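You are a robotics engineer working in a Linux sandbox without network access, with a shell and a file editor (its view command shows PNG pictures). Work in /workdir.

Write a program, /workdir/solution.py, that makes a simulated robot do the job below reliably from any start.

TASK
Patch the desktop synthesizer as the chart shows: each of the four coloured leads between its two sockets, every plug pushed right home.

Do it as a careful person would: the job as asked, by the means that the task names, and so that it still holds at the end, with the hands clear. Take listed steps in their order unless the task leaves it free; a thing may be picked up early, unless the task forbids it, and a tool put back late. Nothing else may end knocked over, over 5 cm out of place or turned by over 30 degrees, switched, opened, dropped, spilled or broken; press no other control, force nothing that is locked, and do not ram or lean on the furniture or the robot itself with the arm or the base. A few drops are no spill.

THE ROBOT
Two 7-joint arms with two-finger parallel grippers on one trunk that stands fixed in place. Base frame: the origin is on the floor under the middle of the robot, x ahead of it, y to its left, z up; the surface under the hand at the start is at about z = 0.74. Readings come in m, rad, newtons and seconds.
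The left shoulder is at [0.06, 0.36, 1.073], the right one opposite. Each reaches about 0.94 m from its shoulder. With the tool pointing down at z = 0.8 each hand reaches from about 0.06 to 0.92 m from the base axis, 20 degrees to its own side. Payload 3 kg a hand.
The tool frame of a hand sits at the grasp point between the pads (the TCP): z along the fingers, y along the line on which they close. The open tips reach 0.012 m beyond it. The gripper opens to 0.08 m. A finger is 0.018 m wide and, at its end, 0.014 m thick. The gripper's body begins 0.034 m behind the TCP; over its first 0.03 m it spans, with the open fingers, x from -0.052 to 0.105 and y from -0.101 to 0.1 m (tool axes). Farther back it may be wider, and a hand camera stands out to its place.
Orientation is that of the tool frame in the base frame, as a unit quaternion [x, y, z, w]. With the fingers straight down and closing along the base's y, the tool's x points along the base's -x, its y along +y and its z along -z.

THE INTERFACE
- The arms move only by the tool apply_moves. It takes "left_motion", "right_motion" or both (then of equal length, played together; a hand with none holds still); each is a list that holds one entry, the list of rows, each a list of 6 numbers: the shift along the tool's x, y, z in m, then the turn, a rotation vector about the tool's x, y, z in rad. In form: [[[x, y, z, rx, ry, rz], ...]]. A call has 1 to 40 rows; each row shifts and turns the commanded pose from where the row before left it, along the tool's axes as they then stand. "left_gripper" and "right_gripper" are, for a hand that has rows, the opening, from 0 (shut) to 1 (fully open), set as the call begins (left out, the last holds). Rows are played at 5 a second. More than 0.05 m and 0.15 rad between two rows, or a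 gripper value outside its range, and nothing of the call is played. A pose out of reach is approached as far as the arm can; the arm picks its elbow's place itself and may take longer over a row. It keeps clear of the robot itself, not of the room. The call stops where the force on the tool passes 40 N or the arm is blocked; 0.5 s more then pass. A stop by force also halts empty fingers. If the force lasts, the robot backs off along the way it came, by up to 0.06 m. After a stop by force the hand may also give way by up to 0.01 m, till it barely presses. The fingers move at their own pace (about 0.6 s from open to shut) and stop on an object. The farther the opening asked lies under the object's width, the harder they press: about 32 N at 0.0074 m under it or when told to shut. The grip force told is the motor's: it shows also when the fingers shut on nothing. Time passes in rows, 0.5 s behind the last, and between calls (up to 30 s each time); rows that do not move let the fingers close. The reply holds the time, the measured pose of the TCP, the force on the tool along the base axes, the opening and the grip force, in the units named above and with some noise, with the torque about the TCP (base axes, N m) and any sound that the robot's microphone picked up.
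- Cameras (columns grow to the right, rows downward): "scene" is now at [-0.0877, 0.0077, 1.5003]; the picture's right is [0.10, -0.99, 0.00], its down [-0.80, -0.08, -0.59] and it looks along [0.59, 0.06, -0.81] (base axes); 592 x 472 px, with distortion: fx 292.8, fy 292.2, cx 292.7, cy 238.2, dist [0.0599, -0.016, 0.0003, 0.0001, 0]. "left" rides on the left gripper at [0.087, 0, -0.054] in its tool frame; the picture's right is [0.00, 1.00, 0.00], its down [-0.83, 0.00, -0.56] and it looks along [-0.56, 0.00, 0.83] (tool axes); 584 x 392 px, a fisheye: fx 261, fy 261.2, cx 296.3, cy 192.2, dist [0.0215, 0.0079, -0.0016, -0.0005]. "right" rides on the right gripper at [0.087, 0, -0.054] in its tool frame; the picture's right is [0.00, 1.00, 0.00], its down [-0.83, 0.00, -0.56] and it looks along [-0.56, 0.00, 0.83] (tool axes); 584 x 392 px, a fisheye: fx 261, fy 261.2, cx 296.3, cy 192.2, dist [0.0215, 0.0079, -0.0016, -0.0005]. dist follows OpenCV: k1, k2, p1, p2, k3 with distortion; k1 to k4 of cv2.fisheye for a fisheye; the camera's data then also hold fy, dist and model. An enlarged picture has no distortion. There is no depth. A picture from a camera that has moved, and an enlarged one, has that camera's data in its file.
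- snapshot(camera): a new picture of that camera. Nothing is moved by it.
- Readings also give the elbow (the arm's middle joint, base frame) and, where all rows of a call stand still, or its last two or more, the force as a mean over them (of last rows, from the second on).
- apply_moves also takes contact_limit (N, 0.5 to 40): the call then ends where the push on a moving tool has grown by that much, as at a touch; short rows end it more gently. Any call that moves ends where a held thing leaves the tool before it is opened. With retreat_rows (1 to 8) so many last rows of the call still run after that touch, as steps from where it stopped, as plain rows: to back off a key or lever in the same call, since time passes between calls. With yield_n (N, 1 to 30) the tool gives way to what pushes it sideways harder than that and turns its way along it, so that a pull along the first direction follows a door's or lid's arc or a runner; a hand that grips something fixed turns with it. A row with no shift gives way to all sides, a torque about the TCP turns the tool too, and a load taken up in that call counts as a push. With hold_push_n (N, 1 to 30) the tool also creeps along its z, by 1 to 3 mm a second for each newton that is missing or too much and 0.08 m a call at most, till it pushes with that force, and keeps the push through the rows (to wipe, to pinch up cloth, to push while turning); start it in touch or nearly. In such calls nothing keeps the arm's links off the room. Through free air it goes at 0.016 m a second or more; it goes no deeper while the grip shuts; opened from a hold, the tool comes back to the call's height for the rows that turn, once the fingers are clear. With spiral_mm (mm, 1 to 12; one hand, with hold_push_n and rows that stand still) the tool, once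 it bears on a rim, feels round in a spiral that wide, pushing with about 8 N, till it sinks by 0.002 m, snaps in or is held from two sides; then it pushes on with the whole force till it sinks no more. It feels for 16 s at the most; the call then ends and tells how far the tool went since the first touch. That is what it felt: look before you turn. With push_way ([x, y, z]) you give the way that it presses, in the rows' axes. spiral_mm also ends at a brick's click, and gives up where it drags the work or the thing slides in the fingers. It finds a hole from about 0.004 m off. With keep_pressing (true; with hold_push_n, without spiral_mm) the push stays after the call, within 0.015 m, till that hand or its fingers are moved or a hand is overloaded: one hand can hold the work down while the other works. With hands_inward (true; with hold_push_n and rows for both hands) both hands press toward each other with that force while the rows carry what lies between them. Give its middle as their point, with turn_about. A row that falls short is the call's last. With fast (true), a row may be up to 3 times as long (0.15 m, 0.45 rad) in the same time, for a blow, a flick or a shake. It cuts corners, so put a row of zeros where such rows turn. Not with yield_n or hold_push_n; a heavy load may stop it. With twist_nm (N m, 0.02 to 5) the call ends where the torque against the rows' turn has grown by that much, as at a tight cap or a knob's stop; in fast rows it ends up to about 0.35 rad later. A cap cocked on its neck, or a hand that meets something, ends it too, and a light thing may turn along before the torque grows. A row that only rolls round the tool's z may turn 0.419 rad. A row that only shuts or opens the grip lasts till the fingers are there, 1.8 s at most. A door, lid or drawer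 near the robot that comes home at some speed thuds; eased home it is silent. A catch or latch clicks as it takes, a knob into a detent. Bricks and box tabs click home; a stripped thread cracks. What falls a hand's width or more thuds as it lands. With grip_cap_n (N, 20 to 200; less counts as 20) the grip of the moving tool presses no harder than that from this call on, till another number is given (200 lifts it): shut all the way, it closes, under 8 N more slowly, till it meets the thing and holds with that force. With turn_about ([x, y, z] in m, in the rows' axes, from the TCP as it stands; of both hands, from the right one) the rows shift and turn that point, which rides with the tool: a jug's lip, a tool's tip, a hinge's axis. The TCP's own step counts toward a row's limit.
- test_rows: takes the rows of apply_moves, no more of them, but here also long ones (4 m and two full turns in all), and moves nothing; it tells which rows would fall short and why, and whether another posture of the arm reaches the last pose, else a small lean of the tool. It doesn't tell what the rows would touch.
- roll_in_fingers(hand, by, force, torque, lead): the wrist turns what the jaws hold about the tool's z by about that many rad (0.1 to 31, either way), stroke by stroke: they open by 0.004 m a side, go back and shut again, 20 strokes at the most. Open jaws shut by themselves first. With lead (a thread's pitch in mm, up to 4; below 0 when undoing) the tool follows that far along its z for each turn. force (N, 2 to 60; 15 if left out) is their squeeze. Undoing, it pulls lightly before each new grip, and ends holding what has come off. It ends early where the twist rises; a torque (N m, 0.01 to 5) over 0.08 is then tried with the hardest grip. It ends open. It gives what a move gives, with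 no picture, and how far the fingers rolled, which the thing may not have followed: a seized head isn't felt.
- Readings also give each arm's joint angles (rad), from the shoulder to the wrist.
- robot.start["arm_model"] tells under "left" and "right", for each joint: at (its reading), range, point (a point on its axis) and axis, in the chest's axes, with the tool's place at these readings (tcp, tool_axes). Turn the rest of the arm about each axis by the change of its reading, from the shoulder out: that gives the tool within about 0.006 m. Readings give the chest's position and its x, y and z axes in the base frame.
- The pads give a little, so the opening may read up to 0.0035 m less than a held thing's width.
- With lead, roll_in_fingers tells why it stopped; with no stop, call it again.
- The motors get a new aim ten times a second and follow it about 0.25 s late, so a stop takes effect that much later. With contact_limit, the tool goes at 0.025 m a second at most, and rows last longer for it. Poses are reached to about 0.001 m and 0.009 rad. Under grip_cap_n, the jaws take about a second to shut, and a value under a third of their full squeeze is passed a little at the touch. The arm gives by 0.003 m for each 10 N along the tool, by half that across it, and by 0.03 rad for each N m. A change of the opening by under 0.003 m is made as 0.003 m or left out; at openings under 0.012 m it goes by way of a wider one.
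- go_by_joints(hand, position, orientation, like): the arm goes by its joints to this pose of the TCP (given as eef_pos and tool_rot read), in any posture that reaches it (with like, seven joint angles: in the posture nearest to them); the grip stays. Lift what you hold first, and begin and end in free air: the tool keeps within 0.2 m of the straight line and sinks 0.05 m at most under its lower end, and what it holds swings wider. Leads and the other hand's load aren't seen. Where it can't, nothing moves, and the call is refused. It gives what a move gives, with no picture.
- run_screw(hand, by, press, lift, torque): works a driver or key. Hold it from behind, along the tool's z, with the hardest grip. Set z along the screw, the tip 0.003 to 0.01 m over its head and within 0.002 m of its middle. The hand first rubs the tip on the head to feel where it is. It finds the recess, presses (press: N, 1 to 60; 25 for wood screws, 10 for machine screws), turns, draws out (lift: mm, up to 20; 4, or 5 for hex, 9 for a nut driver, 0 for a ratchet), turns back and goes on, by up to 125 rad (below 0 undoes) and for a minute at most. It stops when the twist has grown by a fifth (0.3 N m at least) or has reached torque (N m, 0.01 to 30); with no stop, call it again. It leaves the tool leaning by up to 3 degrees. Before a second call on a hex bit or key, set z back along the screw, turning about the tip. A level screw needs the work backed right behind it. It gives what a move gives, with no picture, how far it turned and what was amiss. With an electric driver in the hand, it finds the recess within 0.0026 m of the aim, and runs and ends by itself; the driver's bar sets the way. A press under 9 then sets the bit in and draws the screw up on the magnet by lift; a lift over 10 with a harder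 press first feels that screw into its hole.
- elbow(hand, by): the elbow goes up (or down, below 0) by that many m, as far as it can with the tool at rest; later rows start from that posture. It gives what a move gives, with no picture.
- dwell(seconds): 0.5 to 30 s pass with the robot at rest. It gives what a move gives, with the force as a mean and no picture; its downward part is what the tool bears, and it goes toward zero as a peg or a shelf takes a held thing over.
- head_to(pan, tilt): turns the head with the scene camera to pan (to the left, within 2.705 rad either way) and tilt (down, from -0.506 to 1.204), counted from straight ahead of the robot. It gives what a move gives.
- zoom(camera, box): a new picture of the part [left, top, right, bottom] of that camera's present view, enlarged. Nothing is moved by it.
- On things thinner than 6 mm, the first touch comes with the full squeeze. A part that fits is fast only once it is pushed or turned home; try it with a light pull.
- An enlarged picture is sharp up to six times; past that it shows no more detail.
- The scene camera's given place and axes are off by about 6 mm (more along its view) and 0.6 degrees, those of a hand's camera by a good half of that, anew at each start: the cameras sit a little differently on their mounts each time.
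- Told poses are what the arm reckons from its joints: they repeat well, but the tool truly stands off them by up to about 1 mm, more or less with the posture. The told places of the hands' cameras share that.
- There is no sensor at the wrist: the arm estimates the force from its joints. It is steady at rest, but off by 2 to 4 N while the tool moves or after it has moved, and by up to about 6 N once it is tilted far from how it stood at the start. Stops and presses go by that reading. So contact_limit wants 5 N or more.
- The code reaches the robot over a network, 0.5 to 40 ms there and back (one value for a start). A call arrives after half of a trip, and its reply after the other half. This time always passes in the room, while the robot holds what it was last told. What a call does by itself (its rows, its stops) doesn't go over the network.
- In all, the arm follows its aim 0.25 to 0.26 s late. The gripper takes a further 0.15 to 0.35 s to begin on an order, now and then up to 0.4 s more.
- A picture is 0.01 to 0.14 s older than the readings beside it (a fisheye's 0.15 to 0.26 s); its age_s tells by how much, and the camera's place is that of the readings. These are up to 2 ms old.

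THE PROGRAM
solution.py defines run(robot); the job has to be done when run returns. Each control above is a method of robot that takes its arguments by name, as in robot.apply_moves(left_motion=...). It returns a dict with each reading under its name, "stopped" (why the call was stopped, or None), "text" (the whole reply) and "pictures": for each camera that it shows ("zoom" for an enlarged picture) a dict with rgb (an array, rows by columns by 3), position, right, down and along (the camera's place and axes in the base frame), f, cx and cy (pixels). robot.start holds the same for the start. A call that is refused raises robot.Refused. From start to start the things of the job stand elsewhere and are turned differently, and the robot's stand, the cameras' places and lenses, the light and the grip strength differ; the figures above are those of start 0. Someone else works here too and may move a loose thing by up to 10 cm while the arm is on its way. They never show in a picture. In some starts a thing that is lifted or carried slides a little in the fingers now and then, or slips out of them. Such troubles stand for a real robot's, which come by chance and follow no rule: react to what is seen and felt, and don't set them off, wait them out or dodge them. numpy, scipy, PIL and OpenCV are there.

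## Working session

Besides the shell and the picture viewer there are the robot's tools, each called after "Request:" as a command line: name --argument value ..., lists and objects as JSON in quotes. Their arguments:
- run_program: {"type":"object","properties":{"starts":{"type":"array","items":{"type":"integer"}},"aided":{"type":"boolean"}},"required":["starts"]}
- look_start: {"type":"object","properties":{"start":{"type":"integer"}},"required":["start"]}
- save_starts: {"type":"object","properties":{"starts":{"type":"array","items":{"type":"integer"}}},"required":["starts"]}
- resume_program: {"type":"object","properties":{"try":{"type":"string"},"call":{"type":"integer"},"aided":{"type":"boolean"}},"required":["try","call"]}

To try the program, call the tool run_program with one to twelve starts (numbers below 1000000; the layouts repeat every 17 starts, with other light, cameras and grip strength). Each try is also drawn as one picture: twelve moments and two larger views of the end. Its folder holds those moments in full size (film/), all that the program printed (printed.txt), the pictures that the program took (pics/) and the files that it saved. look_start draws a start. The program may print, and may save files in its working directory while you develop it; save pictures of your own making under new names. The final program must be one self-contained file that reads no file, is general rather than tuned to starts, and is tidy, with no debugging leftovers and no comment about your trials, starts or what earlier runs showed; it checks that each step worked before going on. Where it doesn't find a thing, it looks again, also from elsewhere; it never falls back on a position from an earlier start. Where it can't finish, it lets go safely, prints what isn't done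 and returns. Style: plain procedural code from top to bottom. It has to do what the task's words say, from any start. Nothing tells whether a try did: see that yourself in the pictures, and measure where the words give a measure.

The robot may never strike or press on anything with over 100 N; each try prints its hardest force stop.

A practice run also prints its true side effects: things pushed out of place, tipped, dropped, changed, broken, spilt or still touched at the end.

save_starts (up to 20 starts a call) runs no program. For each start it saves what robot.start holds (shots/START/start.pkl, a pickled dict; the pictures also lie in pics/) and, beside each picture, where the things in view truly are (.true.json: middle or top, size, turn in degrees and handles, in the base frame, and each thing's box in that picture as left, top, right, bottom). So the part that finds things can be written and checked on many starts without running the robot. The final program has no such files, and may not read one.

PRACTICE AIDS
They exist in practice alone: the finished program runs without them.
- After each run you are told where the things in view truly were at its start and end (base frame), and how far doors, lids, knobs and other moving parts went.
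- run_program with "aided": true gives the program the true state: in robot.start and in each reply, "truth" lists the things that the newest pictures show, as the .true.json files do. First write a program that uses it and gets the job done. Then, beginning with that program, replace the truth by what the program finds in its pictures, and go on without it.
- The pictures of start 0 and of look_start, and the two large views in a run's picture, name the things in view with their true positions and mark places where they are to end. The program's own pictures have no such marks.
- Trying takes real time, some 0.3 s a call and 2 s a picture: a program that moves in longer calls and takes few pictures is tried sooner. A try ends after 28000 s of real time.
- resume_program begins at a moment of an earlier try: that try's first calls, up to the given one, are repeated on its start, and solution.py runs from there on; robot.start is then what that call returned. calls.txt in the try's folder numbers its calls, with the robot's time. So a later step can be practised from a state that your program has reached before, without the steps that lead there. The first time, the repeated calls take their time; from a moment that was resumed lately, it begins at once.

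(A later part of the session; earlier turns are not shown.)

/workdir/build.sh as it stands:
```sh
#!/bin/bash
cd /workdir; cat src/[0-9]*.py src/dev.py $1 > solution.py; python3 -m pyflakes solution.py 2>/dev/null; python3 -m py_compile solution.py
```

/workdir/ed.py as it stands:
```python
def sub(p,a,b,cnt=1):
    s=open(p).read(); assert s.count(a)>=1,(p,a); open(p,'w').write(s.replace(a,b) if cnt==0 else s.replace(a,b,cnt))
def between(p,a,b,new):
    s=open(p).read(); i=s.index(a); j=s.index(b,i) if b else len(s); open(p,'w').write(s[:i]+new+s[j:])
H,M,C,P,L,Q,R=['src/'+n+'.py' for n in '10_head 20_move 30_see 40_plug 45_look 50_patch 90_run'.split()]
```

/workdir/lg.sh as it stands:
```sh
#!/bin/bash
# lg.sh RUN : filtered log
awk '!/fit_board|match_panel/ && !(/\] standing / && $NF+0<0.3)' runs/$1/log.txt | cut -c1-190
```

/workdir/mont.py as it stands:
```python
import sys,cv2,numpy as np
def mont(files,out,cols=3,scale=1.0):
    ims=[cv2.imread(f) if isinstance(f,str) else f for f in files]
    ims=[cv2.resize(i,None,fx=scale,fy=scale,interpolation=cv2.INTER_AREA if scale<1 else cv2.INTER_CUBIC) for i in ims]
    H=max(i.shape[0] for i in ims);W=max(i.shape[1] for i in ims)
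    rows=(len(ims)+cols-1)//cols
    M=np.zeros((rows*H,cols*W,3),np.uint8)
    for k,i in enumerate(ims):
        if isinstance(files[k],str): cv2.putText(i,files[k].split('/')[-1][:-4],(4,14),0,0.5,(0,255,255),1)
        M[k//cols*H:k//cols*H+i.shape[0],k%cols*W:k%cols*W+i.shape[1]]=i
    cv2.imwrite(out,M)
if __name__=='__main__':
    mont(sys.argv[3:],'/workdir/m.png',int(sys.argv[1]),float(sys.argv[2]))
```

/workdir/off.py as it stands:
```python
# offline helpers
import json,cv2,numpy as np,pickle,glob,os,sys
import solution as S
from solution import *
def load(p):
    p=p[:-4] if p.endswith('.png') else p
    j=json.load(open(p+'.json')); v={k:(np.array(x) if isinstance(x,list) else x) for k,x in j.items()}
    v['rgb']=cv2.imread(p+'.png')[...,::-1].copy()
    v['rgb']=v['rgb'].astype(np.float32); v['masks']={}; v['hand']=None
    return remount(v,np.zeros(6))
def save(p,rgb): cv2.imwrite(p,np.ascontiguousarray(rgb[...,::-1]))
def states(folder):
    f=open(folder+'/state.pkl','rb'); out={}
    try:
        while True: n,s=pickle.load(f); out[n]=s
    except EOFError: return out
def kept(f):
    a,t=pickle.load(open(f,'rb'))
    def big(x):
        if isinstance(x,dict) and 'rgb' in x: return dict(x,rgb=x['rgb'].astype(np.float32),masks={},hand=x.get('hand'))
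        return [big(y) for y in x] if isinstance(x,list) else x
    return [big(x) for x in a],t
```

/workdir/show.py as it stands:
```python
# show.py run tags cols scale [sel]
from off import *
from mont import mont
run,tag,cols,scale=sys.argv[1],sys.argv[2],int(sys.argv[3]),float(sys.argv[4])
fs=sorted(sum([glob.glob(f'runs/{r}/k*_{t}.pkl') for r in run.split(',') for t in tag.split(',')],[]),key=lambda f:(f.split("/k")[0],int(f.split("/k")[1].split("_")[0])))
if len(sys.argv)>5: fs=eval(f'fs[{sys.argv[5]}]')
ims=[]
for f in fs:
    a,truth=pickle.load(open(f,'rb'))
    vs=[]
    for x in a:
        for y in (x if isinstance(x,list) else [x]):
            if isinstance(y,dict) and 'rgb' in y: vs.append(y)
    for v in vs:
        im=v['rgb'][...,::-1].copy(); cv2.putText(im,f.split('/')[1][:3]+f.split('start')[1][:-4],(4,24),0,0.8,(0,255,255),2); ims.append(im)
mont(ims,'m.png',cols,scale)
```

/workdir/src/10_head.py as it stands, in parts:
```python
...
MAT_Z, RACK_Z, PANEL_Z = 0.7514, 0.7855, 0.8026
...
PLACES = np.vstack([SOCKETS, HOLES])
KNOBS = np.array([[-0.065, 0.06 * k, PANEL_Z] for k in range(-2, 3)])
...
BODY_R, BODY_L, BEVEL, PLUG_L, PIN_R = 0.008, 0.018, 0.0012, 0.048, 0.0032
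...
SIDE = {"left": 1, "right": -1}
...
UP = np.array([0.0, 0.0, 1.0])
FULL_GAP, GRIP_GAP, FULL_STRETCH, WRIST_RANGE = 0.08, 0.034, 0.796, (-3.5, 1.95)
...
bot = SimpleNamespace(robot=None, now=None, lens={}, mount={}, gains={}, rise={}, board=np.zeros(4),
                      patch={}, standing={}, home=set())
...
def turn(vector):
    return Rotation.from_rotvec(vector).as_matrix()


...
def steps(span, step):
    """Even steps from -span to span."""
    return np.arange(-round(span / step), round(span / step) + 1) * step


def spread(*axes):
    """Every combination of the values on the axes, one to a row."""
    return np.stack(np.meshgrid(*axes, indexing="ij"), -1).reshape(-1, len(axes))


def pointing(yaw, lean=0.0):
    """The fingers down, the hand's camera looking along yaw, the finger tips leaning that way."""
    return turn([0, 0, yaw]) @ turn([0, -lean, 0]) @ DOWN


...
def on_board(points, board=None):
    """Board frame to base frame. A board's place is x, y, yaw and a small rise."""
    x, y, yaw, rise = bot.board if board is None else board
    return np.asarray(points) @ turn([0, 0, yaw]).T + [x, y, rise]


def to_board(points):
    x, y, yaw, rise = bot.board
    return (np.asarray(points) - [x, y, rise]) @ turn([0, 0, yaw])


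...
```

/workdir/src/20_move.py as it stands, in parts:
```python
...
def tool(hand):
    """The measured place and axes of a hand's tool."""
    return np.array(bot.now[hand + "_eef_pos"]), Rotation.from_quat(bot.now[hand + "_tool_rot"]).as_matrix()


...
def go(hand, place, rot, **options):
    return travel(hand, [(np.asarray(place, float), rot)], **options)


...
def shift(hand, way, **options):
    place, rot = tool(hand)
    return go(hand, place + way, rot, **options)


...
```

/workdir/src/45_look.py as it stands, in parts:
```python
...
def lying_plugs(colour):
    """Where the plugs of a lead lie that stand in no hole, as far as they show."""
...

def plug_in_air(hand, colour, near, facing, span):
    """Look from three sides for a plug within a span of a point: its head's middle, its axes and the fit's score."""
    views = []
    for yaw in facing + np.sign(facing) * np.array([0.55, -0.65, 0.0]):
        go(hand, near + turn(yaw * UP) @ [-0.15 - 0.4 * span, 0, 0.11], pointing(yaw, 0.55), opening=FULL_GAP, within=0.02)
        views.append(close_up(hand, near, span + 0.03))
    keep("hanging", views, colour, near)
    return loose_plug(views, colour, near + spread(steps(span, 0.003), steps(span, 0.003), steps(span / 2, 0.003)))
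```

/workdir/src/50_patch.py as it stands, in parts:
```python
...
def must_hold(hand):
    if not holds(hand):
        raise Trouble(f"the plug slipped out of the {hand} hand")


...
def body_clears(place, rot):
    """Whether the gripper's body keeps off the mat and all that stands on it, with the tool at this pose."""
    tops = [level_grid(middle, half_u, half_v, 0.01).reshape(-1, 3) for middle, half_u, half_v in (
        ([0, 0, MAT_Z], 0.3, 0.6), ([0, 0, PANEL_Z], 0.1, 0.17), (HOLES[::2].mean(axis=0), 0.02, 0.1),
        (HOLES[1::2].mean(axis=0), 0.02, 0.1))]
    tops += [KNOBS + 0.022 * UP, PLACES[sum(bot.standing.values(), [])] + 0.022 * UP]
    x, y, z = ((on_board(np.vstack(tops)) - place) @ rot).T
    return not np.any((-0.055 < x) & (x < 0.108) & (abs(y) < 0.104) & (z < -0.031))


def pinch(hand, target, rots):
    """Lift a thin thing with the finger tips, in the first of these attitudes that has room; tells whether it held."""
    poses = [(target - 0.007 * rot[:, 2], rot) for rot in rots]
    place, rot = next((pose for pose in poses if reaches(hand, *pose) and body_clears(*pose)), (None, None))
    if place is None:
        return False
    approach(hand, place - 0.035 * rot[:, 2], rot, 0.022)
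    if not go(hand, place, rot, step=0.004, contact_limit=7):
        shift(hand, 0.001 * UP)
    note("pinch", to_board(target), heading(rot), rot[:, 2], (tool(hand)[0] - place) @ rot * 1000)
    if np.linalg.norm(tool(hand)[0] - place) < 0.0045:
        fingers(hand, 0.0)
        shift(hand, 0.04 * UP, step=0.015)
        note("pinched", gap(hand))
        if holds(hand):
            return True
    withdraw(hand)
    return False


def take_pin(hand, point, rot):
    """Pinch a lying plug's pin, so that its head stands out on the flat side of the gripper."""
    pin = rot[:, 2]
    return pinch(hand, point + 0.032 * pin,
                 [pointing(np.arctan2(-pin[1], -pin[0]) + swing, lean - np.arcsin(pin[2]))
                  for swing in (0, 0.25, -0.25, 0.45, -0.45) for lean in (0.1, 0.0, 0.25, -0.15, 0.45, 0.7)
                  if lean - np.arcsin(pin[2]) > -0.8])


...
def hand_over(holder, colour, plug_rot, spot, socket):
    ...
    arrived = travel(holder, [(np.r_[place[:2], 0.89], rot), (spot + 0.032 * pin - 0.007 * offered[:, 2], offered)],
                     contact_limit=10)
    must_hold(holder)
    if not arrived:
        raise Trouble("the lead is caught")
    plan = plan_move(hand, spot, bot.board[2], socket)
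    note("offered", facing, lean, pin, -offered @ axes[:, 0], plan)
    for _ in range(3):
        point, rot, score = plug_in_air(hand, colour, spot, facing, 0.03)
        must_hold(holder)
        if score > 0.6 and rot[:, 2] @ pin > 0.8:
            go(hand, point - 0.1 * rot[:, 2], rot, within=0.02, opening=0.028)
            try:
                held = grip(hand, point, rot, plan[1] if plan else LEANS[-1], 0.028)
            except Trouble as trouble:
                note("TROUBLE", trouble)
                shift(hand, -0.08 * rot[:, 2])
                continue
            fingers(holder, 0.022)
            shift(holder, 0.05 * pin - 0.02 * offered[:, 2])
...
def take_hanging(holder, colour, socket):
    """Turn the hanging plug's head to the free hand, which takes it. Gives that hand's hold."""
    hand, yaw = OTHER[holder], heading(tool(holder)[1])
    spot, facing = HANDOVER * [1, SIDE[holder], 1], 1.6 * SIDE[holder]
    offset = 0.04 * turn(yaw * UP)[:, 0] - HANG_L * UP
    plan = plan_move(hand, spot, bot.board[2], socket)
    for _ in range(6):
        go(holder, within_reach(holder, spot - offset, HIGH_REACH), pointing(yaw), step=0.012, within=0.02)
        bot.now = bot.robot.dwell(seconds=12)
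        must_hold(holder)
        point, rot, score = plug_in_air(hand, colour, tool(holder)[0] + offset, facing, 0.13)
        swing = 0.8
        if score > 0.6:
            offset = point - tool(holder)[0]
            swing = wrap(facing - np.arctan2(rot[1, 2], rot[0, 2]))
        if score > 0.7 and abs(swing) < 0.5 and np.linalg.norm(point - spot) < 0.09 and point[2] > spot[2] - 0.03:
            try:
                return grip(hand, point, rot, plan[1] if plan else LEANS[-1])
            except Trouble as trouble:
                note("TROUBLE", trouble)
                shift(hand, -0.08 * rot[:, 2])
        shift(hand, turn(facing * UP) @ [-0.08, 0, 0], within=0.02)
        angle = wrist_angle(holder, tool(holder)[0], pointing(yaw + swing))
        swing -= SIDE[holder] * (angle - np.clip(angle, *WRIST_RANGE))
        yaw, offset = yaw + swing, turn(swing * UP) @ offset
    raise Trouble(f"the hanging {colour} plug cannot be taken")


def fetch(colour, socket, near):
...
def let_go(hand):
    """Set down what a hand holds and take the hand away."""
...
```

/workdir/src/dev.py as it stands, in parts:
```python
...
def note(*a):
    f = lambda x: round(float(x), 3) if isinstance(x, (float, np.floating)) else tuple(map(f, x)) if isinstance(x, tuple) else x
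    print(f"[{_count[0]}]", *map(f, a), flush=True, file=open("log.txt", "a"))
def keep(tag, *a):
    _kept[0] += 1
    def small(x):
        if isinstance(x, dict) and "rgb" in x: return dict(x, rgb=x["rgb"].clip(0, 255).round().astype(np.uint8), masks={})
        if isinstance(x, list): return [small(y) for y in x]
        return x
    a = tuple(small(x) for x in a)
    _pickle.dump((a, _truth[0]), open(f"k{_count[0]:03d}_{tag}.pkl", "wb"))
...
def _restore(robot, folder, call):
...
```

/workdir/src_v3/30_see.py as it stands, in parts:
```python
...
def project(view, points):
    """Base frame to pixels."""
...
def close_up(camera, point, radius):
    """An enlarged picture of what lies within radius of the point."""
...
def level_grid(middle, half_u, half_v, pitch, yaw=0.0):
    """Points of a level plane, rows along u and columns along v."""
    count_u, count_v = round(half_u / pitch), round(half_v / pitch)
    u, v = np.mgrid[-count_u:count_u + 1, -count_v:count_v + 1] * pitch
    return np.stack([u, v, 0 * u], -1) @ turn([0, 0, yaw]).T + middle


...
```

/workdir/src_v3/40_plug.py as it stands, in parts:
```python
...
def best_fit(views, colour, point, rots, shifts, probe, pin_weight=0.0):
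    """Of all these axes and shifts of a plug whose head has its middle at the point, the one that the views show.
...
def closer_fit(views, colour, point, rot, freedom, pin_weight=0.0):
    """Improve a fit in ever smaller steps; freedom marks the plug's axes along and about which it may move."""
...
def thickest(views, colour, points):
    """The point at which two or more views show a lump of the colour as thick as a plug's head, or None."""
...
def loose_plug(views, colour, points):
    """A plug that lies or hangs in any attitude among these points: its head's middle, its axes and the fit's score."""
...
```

Request:
resume_program --try "025_start6" --call 232

```text
start 6: the program ran to its end; ended at 370 s after 16 calls; force stops 0; side effects: none; picture: runs/028_start6/film.png
truly, at the start (base frame, m): red angled lead middle [0.737, 0.183, 0.766]; red angled plug middle [0.625, 0.207, 0.779], turned -90.0 degrees; red angled plug middle [0.626, 0.159, 0.779], turned -90.0 degrees; blue angled lead middle [0.736, 0.279, 0.766]; blue angled plug middle [0.625, 0.303, 0.779], turned -90.0 degrees; blue angled plug middle [0.625, 0.255, 0.779], turned -90.0 degrees; yellow angled lead middle [0.738, -0.315, 0.766]; yellow angled plug middle [0.627, -0.291, 0.779], turned -90.0 degrees; yellow angled plug middle [0.627, -0.339, 0.779], turned -90.0 degrees; green angled lead middle [0.738, -0.411, 0.766]; green angled plug middle [0.627, -0.387, 0.779], turned -90.0 degrees; green angled plug middle [0.627, -0.435, 0.779], turned -90.0 degrees; desktop synthesizer middle [0.725, -0.066, 0.782], turned -90.0 degrees; patching board middle [0.715, -0.066, 0.762], turned -90.0 degrees
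truly, at the end (base frame, m): red angled lead middle [0.777, 0.143, 0.782]; red angled plug middle [0.794, 0.059, 0.797], turned -85.0 degrees; red angled plug middle [0.641, 0.171, 0.791], turned -81.0 degrees; blue angled lead middle [0.786, 0.099, 0.789]; blue angled plug middle [0.794, -0.051, 0.797], turned -86.0 degrees; blue angled plug middle [0.669, 0.242, 0.771], turned 41.0 degrees; yellow angled lead middle [0.776, -0.216, 0.783]; yellow angled plug middle [0.639, -0.296, 0.792], turned 66.0 degrees; yellow angled plug middle [0.794, -0.108, 0.797], turned -94.0 degrees; green angled lead middle [0.765, -0.276, 0.787]; green angled plug middle [0.617, -0.373, 0.792], turned 58.0 degrees; green angled plug middle [0.794, -0.161, 0.797], turned -88.0 degrees; desktop synthesizer middle [0.725, -0.066, 0.782], turned -90.0 degrees; patching board middle [0.715, -0.066, 0.762], turned -90.0 degrees; order slip middle [0.82, 0.73, 0.88], its own corners [[0.715, 0.804, 0.88], [0.715, 0.656, 0.88], [0.925, 0.656, 0.88], [0.925, 0.804, 0.88]], 99% lying open
```

```bash
cd /workdir && cat > t4.py <<'E'
from off import *
from mont import mont
ims=[]
for i,f in enumerate(sorted(glob.glob('runs/028_start6/k*_shape.pkl'))):
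    (v,(p,r)),_=kept(f); im=v['rgb'].astype(np.uint8)[...,::-1].copy(); k=1.6; im=cv2.resize(im,None,fx=k,fy=k)
    def line(a,b,c): 
        q=(project(v,np.array([a,b]))*k).astype(int); cv2.line(im,tuple(map(int,q[0])),tuple(map(int,q[1])),c,1)
    if i==0:
        for z in (0,-0.034,-0.064): line(p+r@[-0.052,0,z],p+r@[0.105,0,z],(0,255,255))
        for x in (-0.052,-0.03,0,0.03,0.06,0.105): line(p+r@[x,0,0],p+r@[x,0,-0.1],(0,255,0))
    elif i==1:
        for z in (0,-0.034,-0.064): line(p+r@[0,-0.1,z],p+r@[0,0.1,z],(0,255,255))
    elif i==2:
        for x in (-0.052,-0.03,0,0.03,0.06,0.105): line(p+r@[x,-0.1,-0.04],p+r@[x,0.1,-0.04],(0,255,0))
        for y in (-0.1,-0.04,0,0.04,0.1): line(p+r@[-0.052,y,-0.04],p+r@[0.105,y,-0.04],(0,255,255))
    else:
        S.bot.board=states('runs/028_start6')[5]['board']; c=on_board(KNOBS[0])
        for z in (0,0.01,0.02): line(c+[-0.011,0,z],c+[0.011,0,z],(0,255,255))
    ims.append(im)
mont(ims,'m.png',2,1.0)
E
python3 t4.py
```

```text
(no output)
```

View /workdir/m.png

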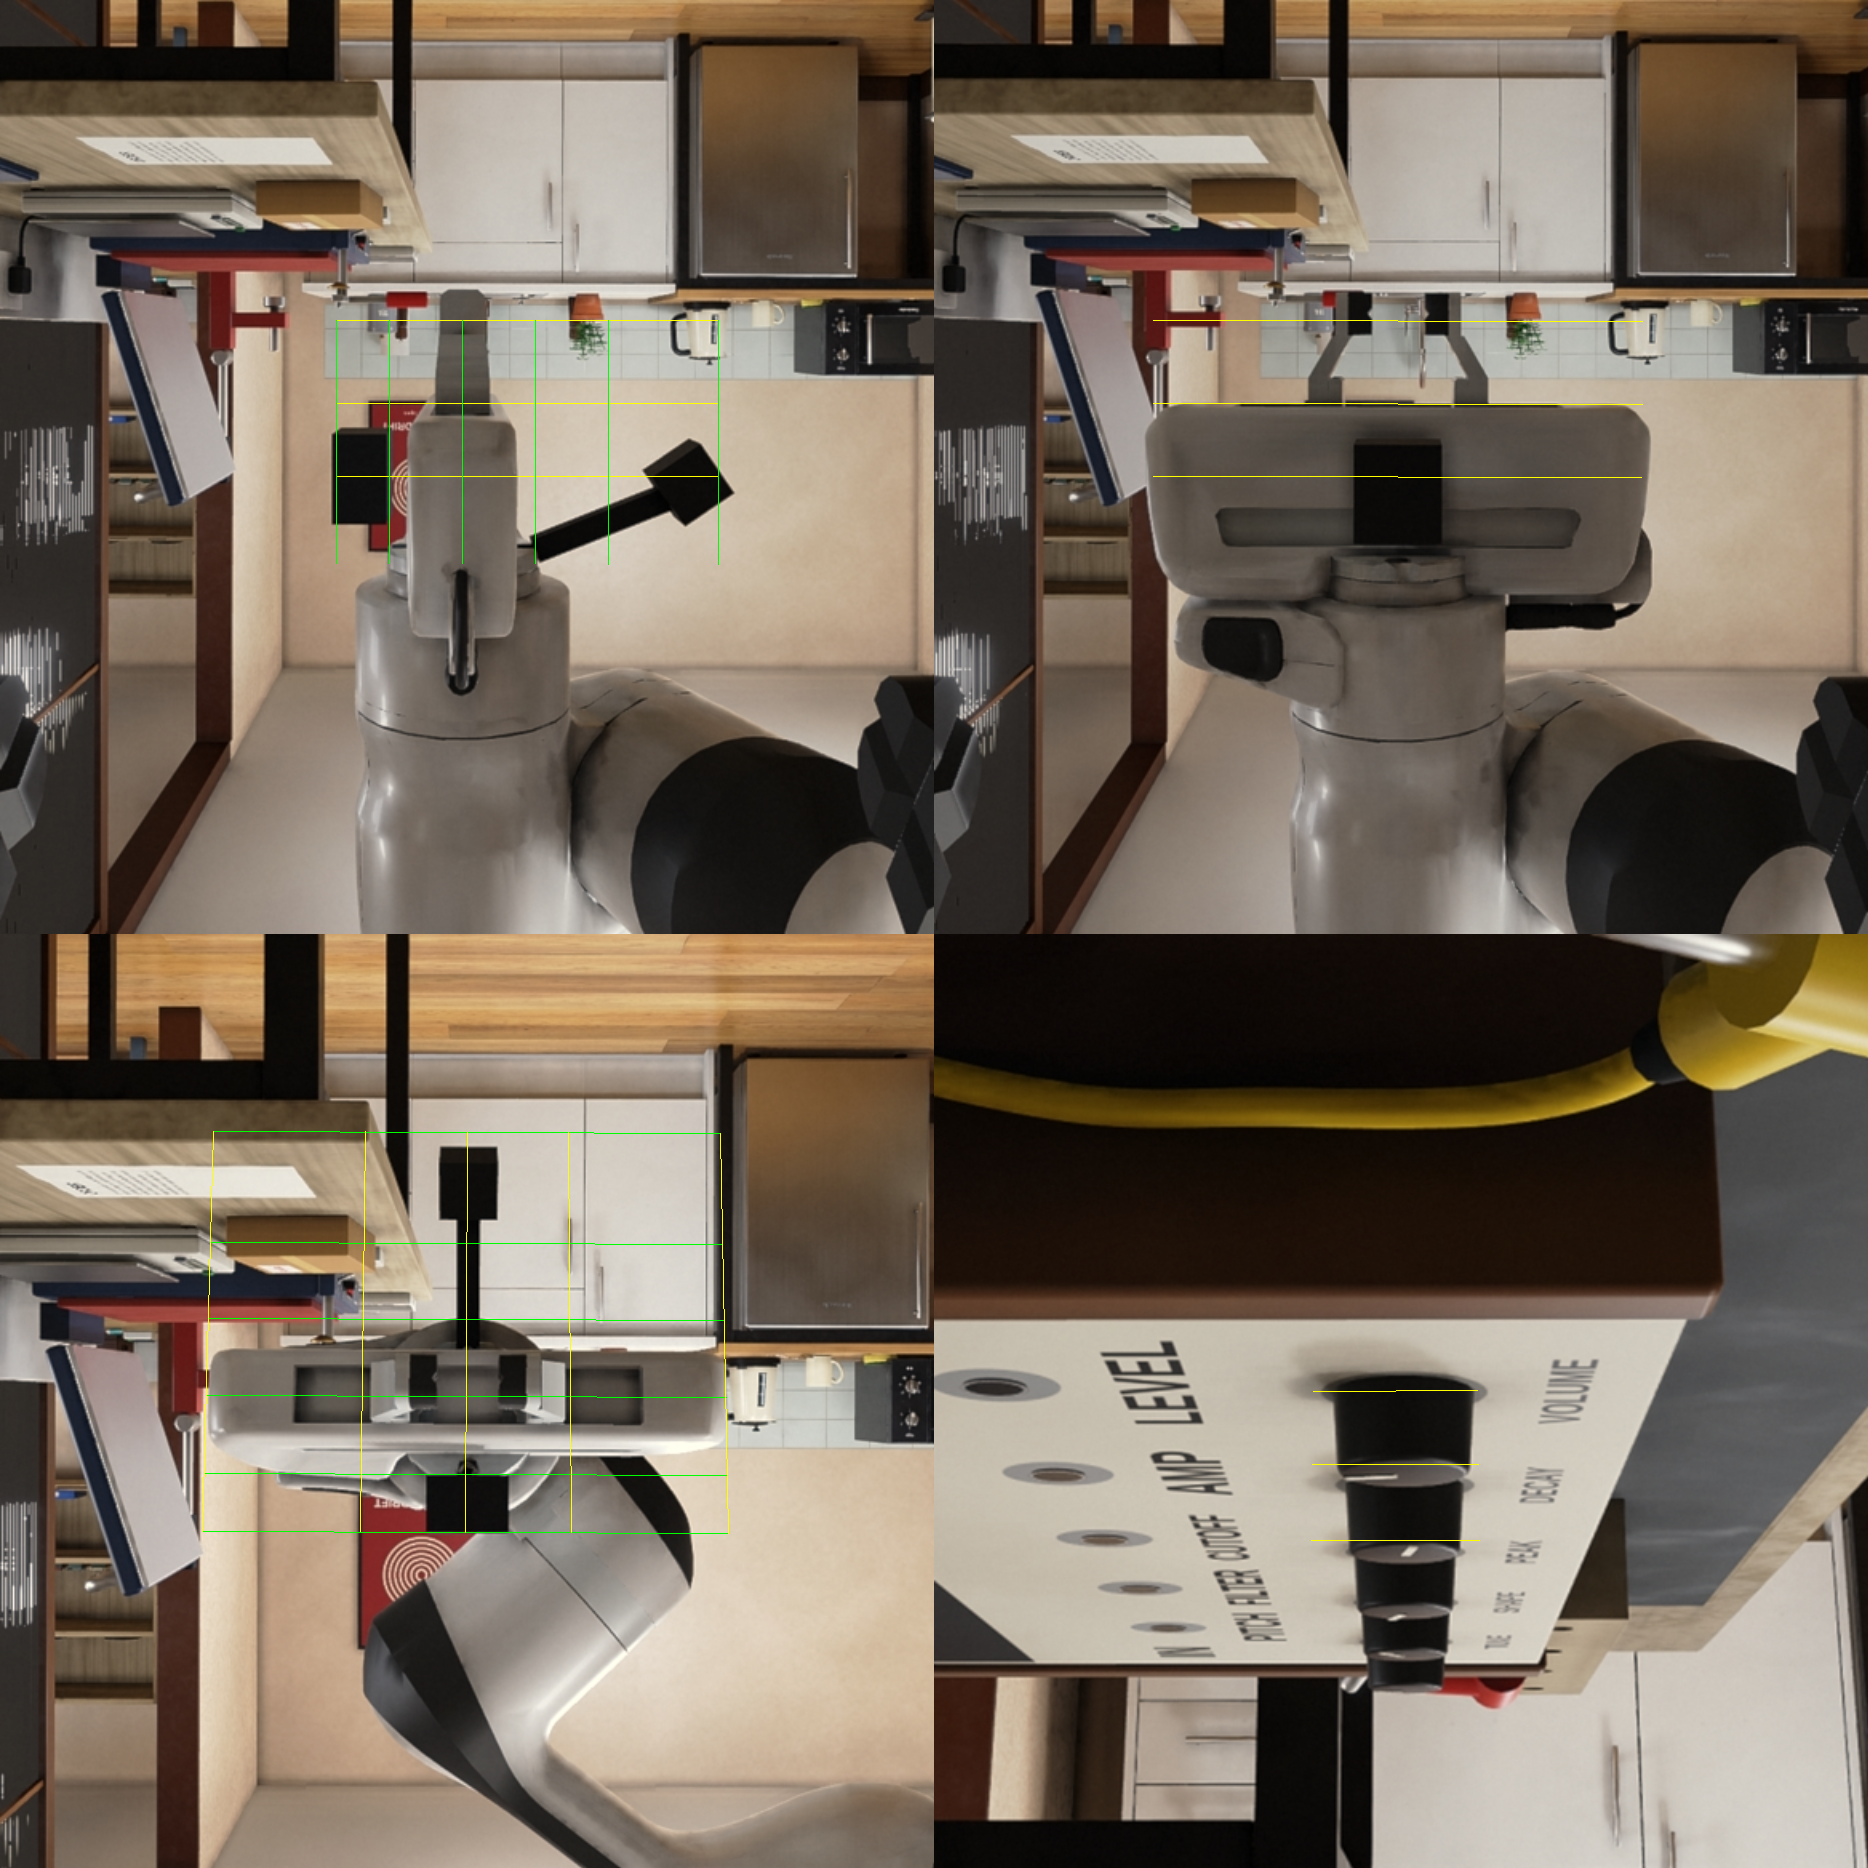

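```bash
cd /workdir && cat > e.py <<'E'
from ed import *
sub(Q,'''    tops += [KNOBS + 0.022 * UP, PLACES[sum(bot.standing.values(), [])] + 0.022 * UP]''','''    for foot, height in [(knob, 0.013) for knob in KNOBS] + [(PLACES[k], BODY_L) for k in sum(bot.standing.values(), [])]:
        tops.append(level_grid(foot + height * UP, 0.01, 0.01, 0.01).reshape(-1, 3))''')
sub(Q,'''    return not np.any((-0.055 < x) & (x < 0.108) & (abs(y) < 0.104) & (z < -0.031))''','''    bar, mounts = (abs(x) < 0.03) & (abs(y) < 0.105), (-0.056 < x) & (x < 0.112) & (abs(y) < 0.021)
    return not np.any(bar & (z < -0.031) | mounts & (z < -0.043))''')
E
python3 e.py; cat > x.py <<'E'

def _run(robot):
    _restore(robot, "025_start6", 63)
    for colour in ("red", "yellow", "green", "blue"):
        try:
            lying = lying_plugs(colour)
            fetch(colour, bot.patch[colour][1], lying[0])
        except Trouble as trouble:
            note("TROUBLE", trouble)
            keep("top", close_up("scene", on_board([-0.1, 0, PANEL_Z + 0.08]), 0.35))
            break
        for hand in SIDE:
            let_go(hand)
        keep("top", close_up("scene", on_board([0, 0, PANEL_Z]), 0.45))
E
./build.sh x.py
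```

```text
(no output)
```

Request:
resume_program --try "025_start6" --call 232 --aided true

```text
start 6: the program ran to its end; ended at 401 s after 36 calls; force stops 0; side effects: none; picture: runs/029_start6/film.png
truly, at the start (base frame, m): red angled lead middle [0.737, 0.183, 0.766]; red angled plug middle [0.625, 0.207, 0.779], turned -90.0 degrees; red angled plug middle [0.626, 0.159, 0.779], turned -90.0 degrees; blue angled lead middle [0.736, 0.279, 0.766]; blue angled plug middle [0.625, 0.303, 0.779], turned -90.0 degrees; blue angled plug middle [0.625, 0.255, 0.779], turned -90.0 degrees; yellow angled lead middle [0.738, -0.315, 0.766]; yellow angled plug middle [0.627, -0.291, 0.779], turned -90.0 degrees; yellow angled plug middle [0.627, -0.339, 0.779], turned -90.0 degrees; green angled lead middle [0.738, -0.411, 0.766]; green angled plug middle [0.627, -0.387, 0.779], turned -90.0 degrees; green angled plug middle [0.627, -0.435, 0.779], turned -90.0 degrees; desktop synthesizer middle [0.725, -0.066, 0.782], turned -90.0 degrees; patching board middle [0.715, -0.066, 0.762], turned -90.0 degrees
truly, at the end (base frame, m): red angled lead middle [0.777, 0.143, 0.782]; red angled plug middle [0.794, 0.059, 0.797], turned -85.0 degrees; red angled plug middle [0.641, 0.171, 0.791], turned -81.0 degrees; blue angled lead middle [0.786, 0.099, 0.789]; blue angled plug middle [0.794, -0.051, 0.797], turned -86.0 degrees; blue angled plug middle [0.669, 0.242, 0.771], turned 41.0 degrees; yellow angled lead middle [0.776, -0.216, 0.783]; yellow angled plug middle [0.639, -0.296, 0.792], turned 66.0 degrees; yellow angled plug middle [0.794, -0.108, 0.797], turned -94.0 degrees; green angled lead middle [0.765, -0.276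, 0.787]; green angled plug middle [0.617, -0.373, 0.792], turned 58.0 degrees; green angled plug middle [0.794, -0.161, 0.797], turned -88.0 degrees; desktop synthesizer middle [0.725, -0.066, 0.782], turned -90.0 degrees; patching board middle [0.715, -0.066, 0.762], turned -90.0 degrees; patch chart middle [1.024, -0.065, 0.872], turned -87.0 degrees
```

```bash
cd /workdir && ./lg.sh 029_start6; tail -9 runs/029_start6/trace.txt | cut -c1-330
```

```text
[20] thickest red [-0.092  0.252  0.795] [0.    0.636 0.782 0.975 0.986 1.   ]
[30] thickest red [-0.094  0.25   0.798] [0.897 0.957 0.958]
[30] loose [-0.093  0.25   0.796] [-0.087 -0.959 -0.271] [ 0.989 -0.05  -0.142] 1.424
[33] pinch [-0.096  0.22   0.787] 1.23 [ 0.091  0.255 -0.963] [ 0.019 -0.378 -7.052]
[34] TROUBLE no pin
[36] real time 50.178
28 left n=10 {'left_gripper': 0.75} -> t=385.5 [0.6323, 0.186, 0.89] F=[-0.5, -1.2, -0.3] T=[0.03, 0.01, -0.07] gap=0.06 q=[0.178, 0.396, 0.12, 2.033, -0.068, 0.723, -0.463]  
29 dwell
30 zoom
31 left n=22 {'left_gripper': 0.27499999999999997} -> t=394.4 [0.6239, 0.1427, 0.8281] F=[-1.5, -1.5, 1.3] T=[0.0, -0.28, 0.01] gap=0.022 q=[0.74, 0.569, -0.335, 1.995, -0.155, 0.632, 1.812]  
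32 left n=9 {'contact_limit': 7} -> t=396.9 [0.6277, 0.15, 0.7997] F=[-0.9, -1.3, 1.0] T=[0.17, -0.03, 0.05] gap=0.022 q=[0.719, 0.635, -0.326, 1.972, -0.147, 0.6, 1.803]  stopped in row 9 (left hand): the force on the tool changed by as much as was asked; the commanded pose now li
33 left n=1 {} -> t=397.6 [0.6268, 0.1497, 0.8007] F=[0.2, -2.1, -0.7] T=[0.25, 0.04, -0.05] gap=0.022 q=[0.723, 0.63, -0.328, 1.977, -0.148, 0.599, 1.805]  
34 left n=7 {'left_gripper': 0.42500000000000004} -> t=399.5 [0.6268, 0.1499, 0.8463] F=[-0.5, -1.2, -0.9] T=[0.11, -0.01, -0.05] gap=0.034 q=[0.738, 0.532, -0.346, 1.995, -0.162, 0.677, 1.792]  
35 dwell
36 zoom
```

```bash
cd /workdir && cat > e.py <<'E'
from ed import *
sub(Q,"shift(hand, 0.001 * UP)\n    note(\"pinch\"","shift(hand, 0.0005 * UP)\n    note(\"pinch\"")
sub(Q,"np.linalg.norm(tool(hand)[0] - place) < 0.0045","np.linalg.norm(tool(hand)[0] - place) < 0.009")
sub(Q,"0.032 * pin","0.03 * pin",0)
E
python3 e.py; ./build.sh x.py
```

```text
(no output)
```

Request:
resume_program --try "025_start6" --call 232 --aided true

```text
start 6: the program ran to its end; ended at 589 s after 140 calls; force stops 0; side effects: patch yellow lead a is still touched; picture: runs/030_start6/film.png
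truly, at the start (base frame, m): red angled lead middle [0.737, 0.183, 0.766]; red angled plug middle [0.625, 0.207, 0.779], turned -90.0 degrees; red angled plug middle [0.626, 0.159, 0.779], turned -90.0 degrees; blue angled lead middle [0.736, 0.279, 0.766]; blue angled plug middle [0.625, 0.303, 0.779], turned -90.0 degrees; blue angled plug middle [0.625, 0.255, 0.779], turned -90.0 degrees; yellow angled lead middle [0.738, -0.315, 0.766]; yellow angled plug middle [0.627, -0.291, 0.779], turned -90.0 degrees; yellow angled plug middle [0.627, -0.339, 0.779], turned -90.0 degrees; green angled lead middle [0.738, -0.411, 0.766]; green angled plug middle [0.627, -0.387, 0.779], turned -90.0 degrees; green angled plug middle [0.627, -0.435, 0.779], turned -90.0 degrees; desktop synthesizer middle [0.725, -0.066, 0.782], turned -90.0 degrees; patching board middle [0.715, -0.066, 0.762], turned -90.0 degrees
truly, at the end (base frame, m): red angled lead middle [0.785, 0.084, 0.791]; red angled plug middle [0.794, 0.059, 0.797], turned -84.0 degrees; red angled plug middle [0.724, -0.024, 0.797], turned -85.0 degrees; blue angled lead middle [0.787, 0.101, 0.793]; blue angled plug middle [0.794, -0.051, 0.797], turned -85.0 degrees; blue angled plug middle [0.658, 0.235, 0.774], turned 41.0 degrees; yellow angled lead middle [0.753, -0.159, 0.839]; yellow angled plug middle [0.607, -0.117, 0.92], turned -76.0 degrees; yellow angled plug middle [0.794, -0.108, 0.797], turned -95.0 degrees; green angled lead middle [0.771, -0.28, 0.788]; green angled plug middle [0.624, -0.369, 0.792], turned 21.0 degrees; green angled plug middle [0.794, -0.162, 0.797], turned -88.0 degrees; desktop synthesizer middle [0.725, -0.066, 0.782], turned -90.0 degrees; patching board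 middle [0.715, -0.066, 0.762], turned -90.0 degrees; patch chart middle [1.024, -0.065, 0.872], turned -87.0 degrees
```

```bash
cd /workdir && ./lg.sh 030_start6; grep -n "stopped\|short" runs/030_start6/trace.txt | cut -c1-60,100-420 | cut -c1-400; python3 show.py 030_start6 top,hanging,side 4 0.8 0:6
```

```text
[20] thickest red [-0.092  0.252  0.795] [0.    0.665 0.784 0.975 0.988 1.   ]
[30] thickest red [-0.094  0.25   0.798] [0.9   0.957 0.958]
[30] loose [-0.094  0.25   0.795] [-0.079 -0.972 -0.221] [ 0.993 -0.056 -0.108] 1.493
[32] pinch [-0.096  0.221  0.789] 1.489 [ 0.006  0.073 -0.997] [ 0.021 -0.189 -2.746]
[34] pinched 0.005
[35] offered 1.25 0.86 [ 0.167  0.504 -0.848] [-0.973  0.225 -0.058] (0.0, 0.0, 0.001)
[44] thickest red [-0.13   0.124  0.927] [0.898 0.96  0.968]
[44] loose [-0.13   0.122  0.929] [ 0.186  0.546 -0.817] [-0.954  0.298 -0.018] 1.244
[63] fit [ 1.493  0.803 -0.5  ] -1.002 1.098
[68] pushed True [  0.889   1.008 -30.915] [-1.6, -2.5, 30.0]
[72] standing red [ 0.   0.  -0.5] 0.087 0.997
[96] thickest yellow [-0.1   -0.228  0.789] [0.    0.909 0.919 0.985 0.992 0.994]
[105] thickest yellow [-0.104 -0.232  0.793] [0.964 0.975 0.978]
[105] loose [-0.104 -0.233  0.793] [ 0.897 -0.426 -0.119] [ 0.426  0.904 -0.033] 1.193
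[108] pinch [-0.078 -0.246  0.79 ] 2.698 [-0.196  0.093 -0.976] [ 0.087 -0.57  -3.231]
[110] pinched 0.005
[111] offered -1.5 0.733 [ 0.057 -0.806 -0.59 ] [ 0.996  0.09  -0.026] (0.0, 0.0, 0.001)
[120] thickest yellow [-0.121 -0.041  0.927] [0.76  0.861 0.882]
[120] loose [-0.127 -0.043  0.926] [ 0.99  -0.046 -0.134] [0.097 0.91  0.403] 0.808
[129] thickest yellow [-0.121 -0.041  0.927] [0.759 0.857 0.88 ]
[129] loose [-0.127 -0.043  0.926] [ 0.99  -0.045 -0.135] [0.097 0.91  0.403] 0.807
[138] thickest yellow [-0.121 -0.041  0.927] [0.754 0.861 0.879]
[138] loose [-0.127 -0.043  0.926] [ 0.983 -0.094 -0.155] [0.149 0.906 0.395] 0.792
[138] TROUBLE the yellow plug cannot be handed over
[140] real time 362.534
107:107 right n=9 {'contact_limit': 7} -> t=534.6 [0.6495, - -0.02, 0.05] gap=0.0218 q=[-0.414, 0.702, 0.499, 1.878, -0.297, 0.855, -2.468]  stopped in row 9 (right hand): the force on the tool changed by as much as was asked; the commanded pose now l
```

View /workdir/m.png

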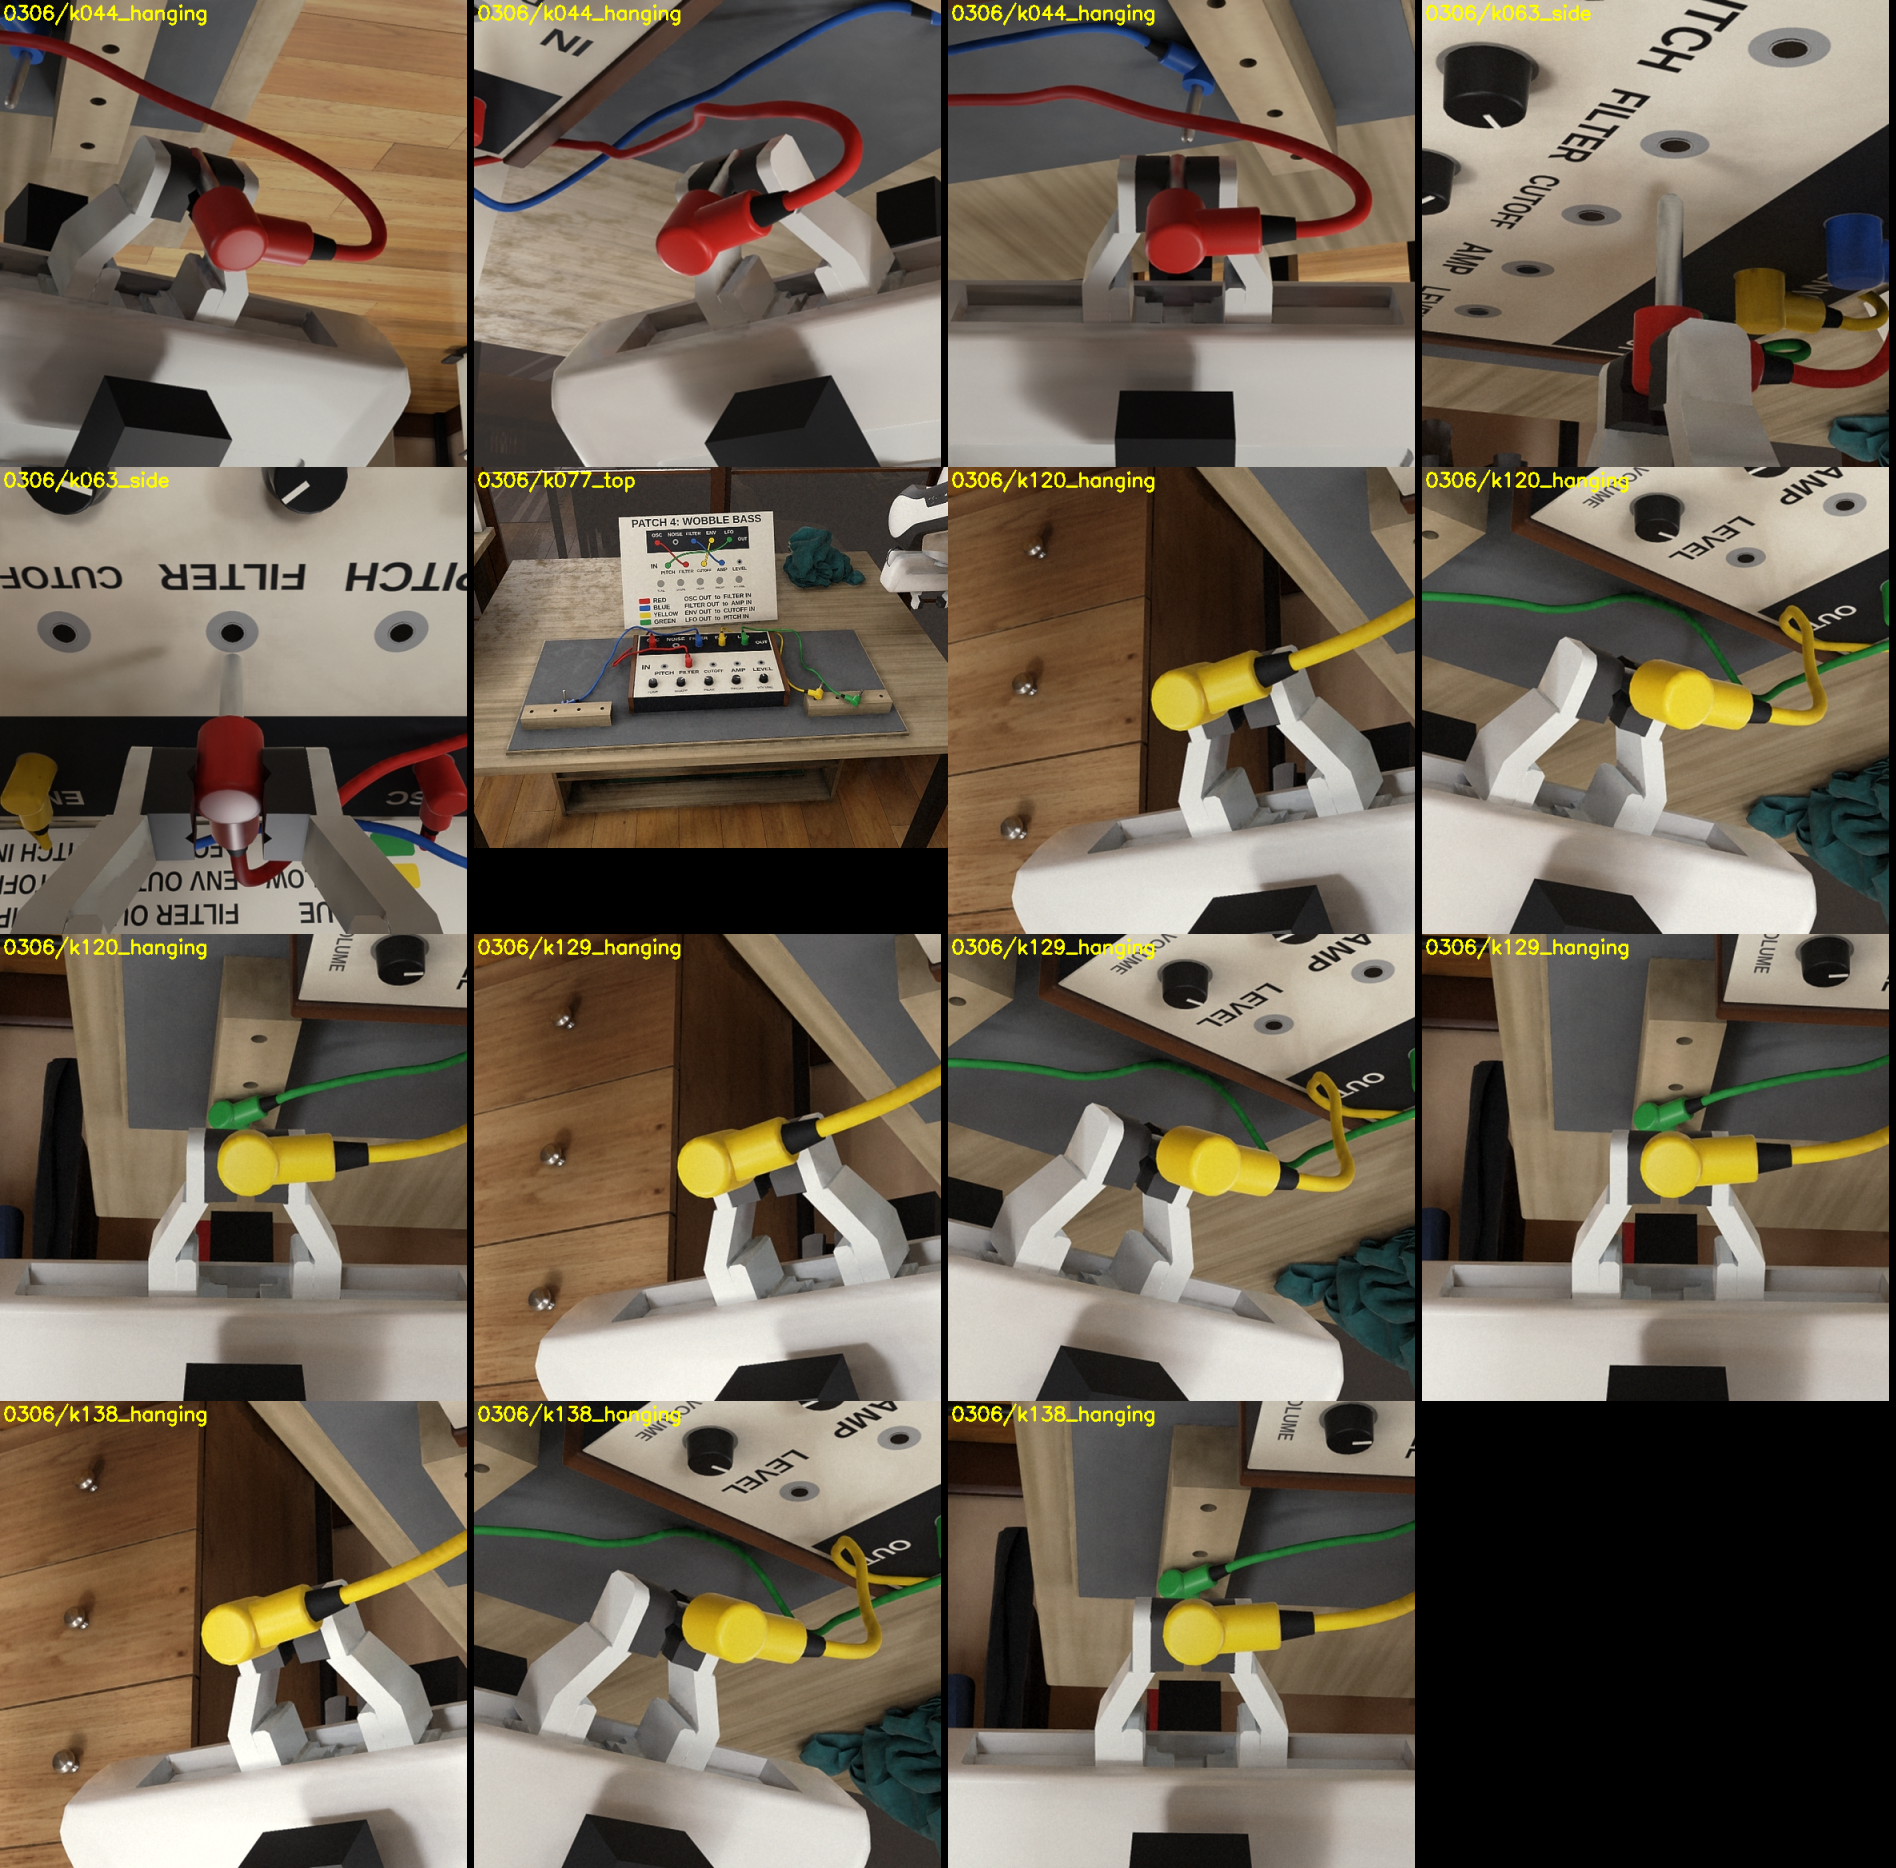

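```bash
cd /workdir && cat > e.py <<'E'
from ed import *
between(L,'def plug_in_air',None,'''def look_round(hand, point, facing, radius):
    """Close views from three sides of what is in the air within a radius of the point."""
    views = []
    for yaw in facing + np.sign(facing) * np.array([0.55, -0.65, 0.0]):
        go(hand, point + turn(yaw * UP) @ [-0.14 - 0.4 * radius, 0, 0.11], pointing(yaw, 0.55), opening=FULL_GAP, within=0.02)
        views.append(close_up(hand, point, radius))
    keep("hanging", views, point)
    return views
''')
sub(Q,'''        point, rot, score = plug_in_air(hand, colour, tool(holder)[0] + offset, facing, 0.13)
''','''        near = tool(holder)[0] + offset
        point, rot, score = loose_plug(look_round(hand, near, facing, 0.15), colour,
                                       near + spread(steps(0.13, 0.003), steps(0.13, 0.003), steps(0.07, 0.003)))
''')
sub(Q,'''        point, rot, score = plug_in_air(hand, colour, spot, facing, 0.03)
        must_hold(holder)
        if score > 0.6 and rot[:, 2] @ pin > 0.8:
''','''        point, rot, score = offered_plug(look_round(hand, spot, facing, 0.06), colour, spot, offered @ axes, offered[:, 1])
        must_hold(holder)
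        if score > 0.6:
''')
open(P,'a').write('''

def offered_plug(views, colour, point, rot, closing):
    """A plug near this pose whose pin is held between pads that close along an axis; gives what loose_plug gives."""
    point = thickest(views, colour, point + spread(*[steps(0.024, 0.002)] * 3))
    if point is None:
        return None, None, 0.0
    rots = [turn(pitch * closing) @ rot @ turn(roll * UP) for pitch in steps(0.45, 0.15) for roll in steps(0.9, 0.15)]
    point, rot, _ = best_fit(views, colour, point, rots, spread(*[steps(0.008, 0.002)] * 3), 0.0016)
    point, rot, score = closer_fit(views, colour, point, rot, np.ones(6))
    note("offered plug", to_board(point), rot[:, 2], -rot[:, 0], score)
    return point, rot, score


''')
E
python3 e.py; sed -i 's/for colour in ("red", "yellow", "green", "blue")/for colour in ("yellow", "green", "blue", "red")/' x.py; ./build.sh x.py
```

```text
(no output)
```

Request:
resume_program --try "025_start6" --call 232 --aided true

```text
start 6: the program ran to its end; ended at 448 s after 63 calls; force stops 0; side effects: patch yellow lead a is still touched; picture: runs/031_start6/film.png
truly, at the start (base frame, m): red angled lead middle [0.737, 0.183, 0.766]; red angled plug middle [0.625, 0.207, 0.779], turned -90.0 degrees; red angled plug middle [0.626, 0.159, 0.779], turned -90.0 degrees; blue angled lead middle [0.736, 0.279, 0.766]; blue angled plug middle [0.625, 0.303, 0.779], turned -90.0 degrees; blue angled plug middle [0.625, 0.255, 0.779], turned -90.0 degrees; yellow angled lead middle [0.738, -0.315, 0.766]; yellow angled plug middle [0.627, -0.291, 0.779], turned -90.0 degrees; yellow angled plug middle [0.627, -0.339, 0.779], turned -90.0 degrees; green angled lead middle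 [0.738, -0.411, 0.766]; green angled plug middle [0.627, -0.387, 0.779], turned -90.0 degrees; green angled plug middle [0.627, -0.435, 0.779], turned -90.0 degrees; desktop synthesizer middle [0.725, -0.066, 0.782], turned -90.0 degrees; patching board middle [0.715, -0.066, 0.762], turned -90.0 degrees
truly, at the end (base frame, m): red angled lead middle [0.777, 0.143, 0.782]; red angled plug middle [0.794, 0.059, 0.797], turned -85.0 degrees; red angled plug middle [0.641, 0.171, 0.791], turned -81.0 degrees; blue angled lead middle [0.786, 0.099, 0.789]; blue angled plug middle [0.794, -0.051, 0.797], turned -86.0 degrees; blue angled plug middle [0.669, 0.242, 0.771], turned 41.0 degrees; yellow angled lead middle [0.752, -0.157, 0.84]; yellow angled plug middle [0.606, -0.116, 0.92], turned -79.0 degrees; yellow angled plug middle [0.794, -0.108, 0.797], turned -94.0 degrees; green angled lead middle [0.777, -0.277, 0.789]; green angled plug middle [0.634, -0.363, 0.792], turned 20.0 degrees; green angled plug middle [0.794, -0.161, 0.797], turned -88.0 degrees; desktop synthesizer middle [0.725, -0.066, 0.782], turned -90.0 degrees; patching board middle [0.715, -0.066, 0.762], turned -90.0 degrees; patch chart middle [1.024, -0.065, 0.872], turned -87.0 degrees
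```

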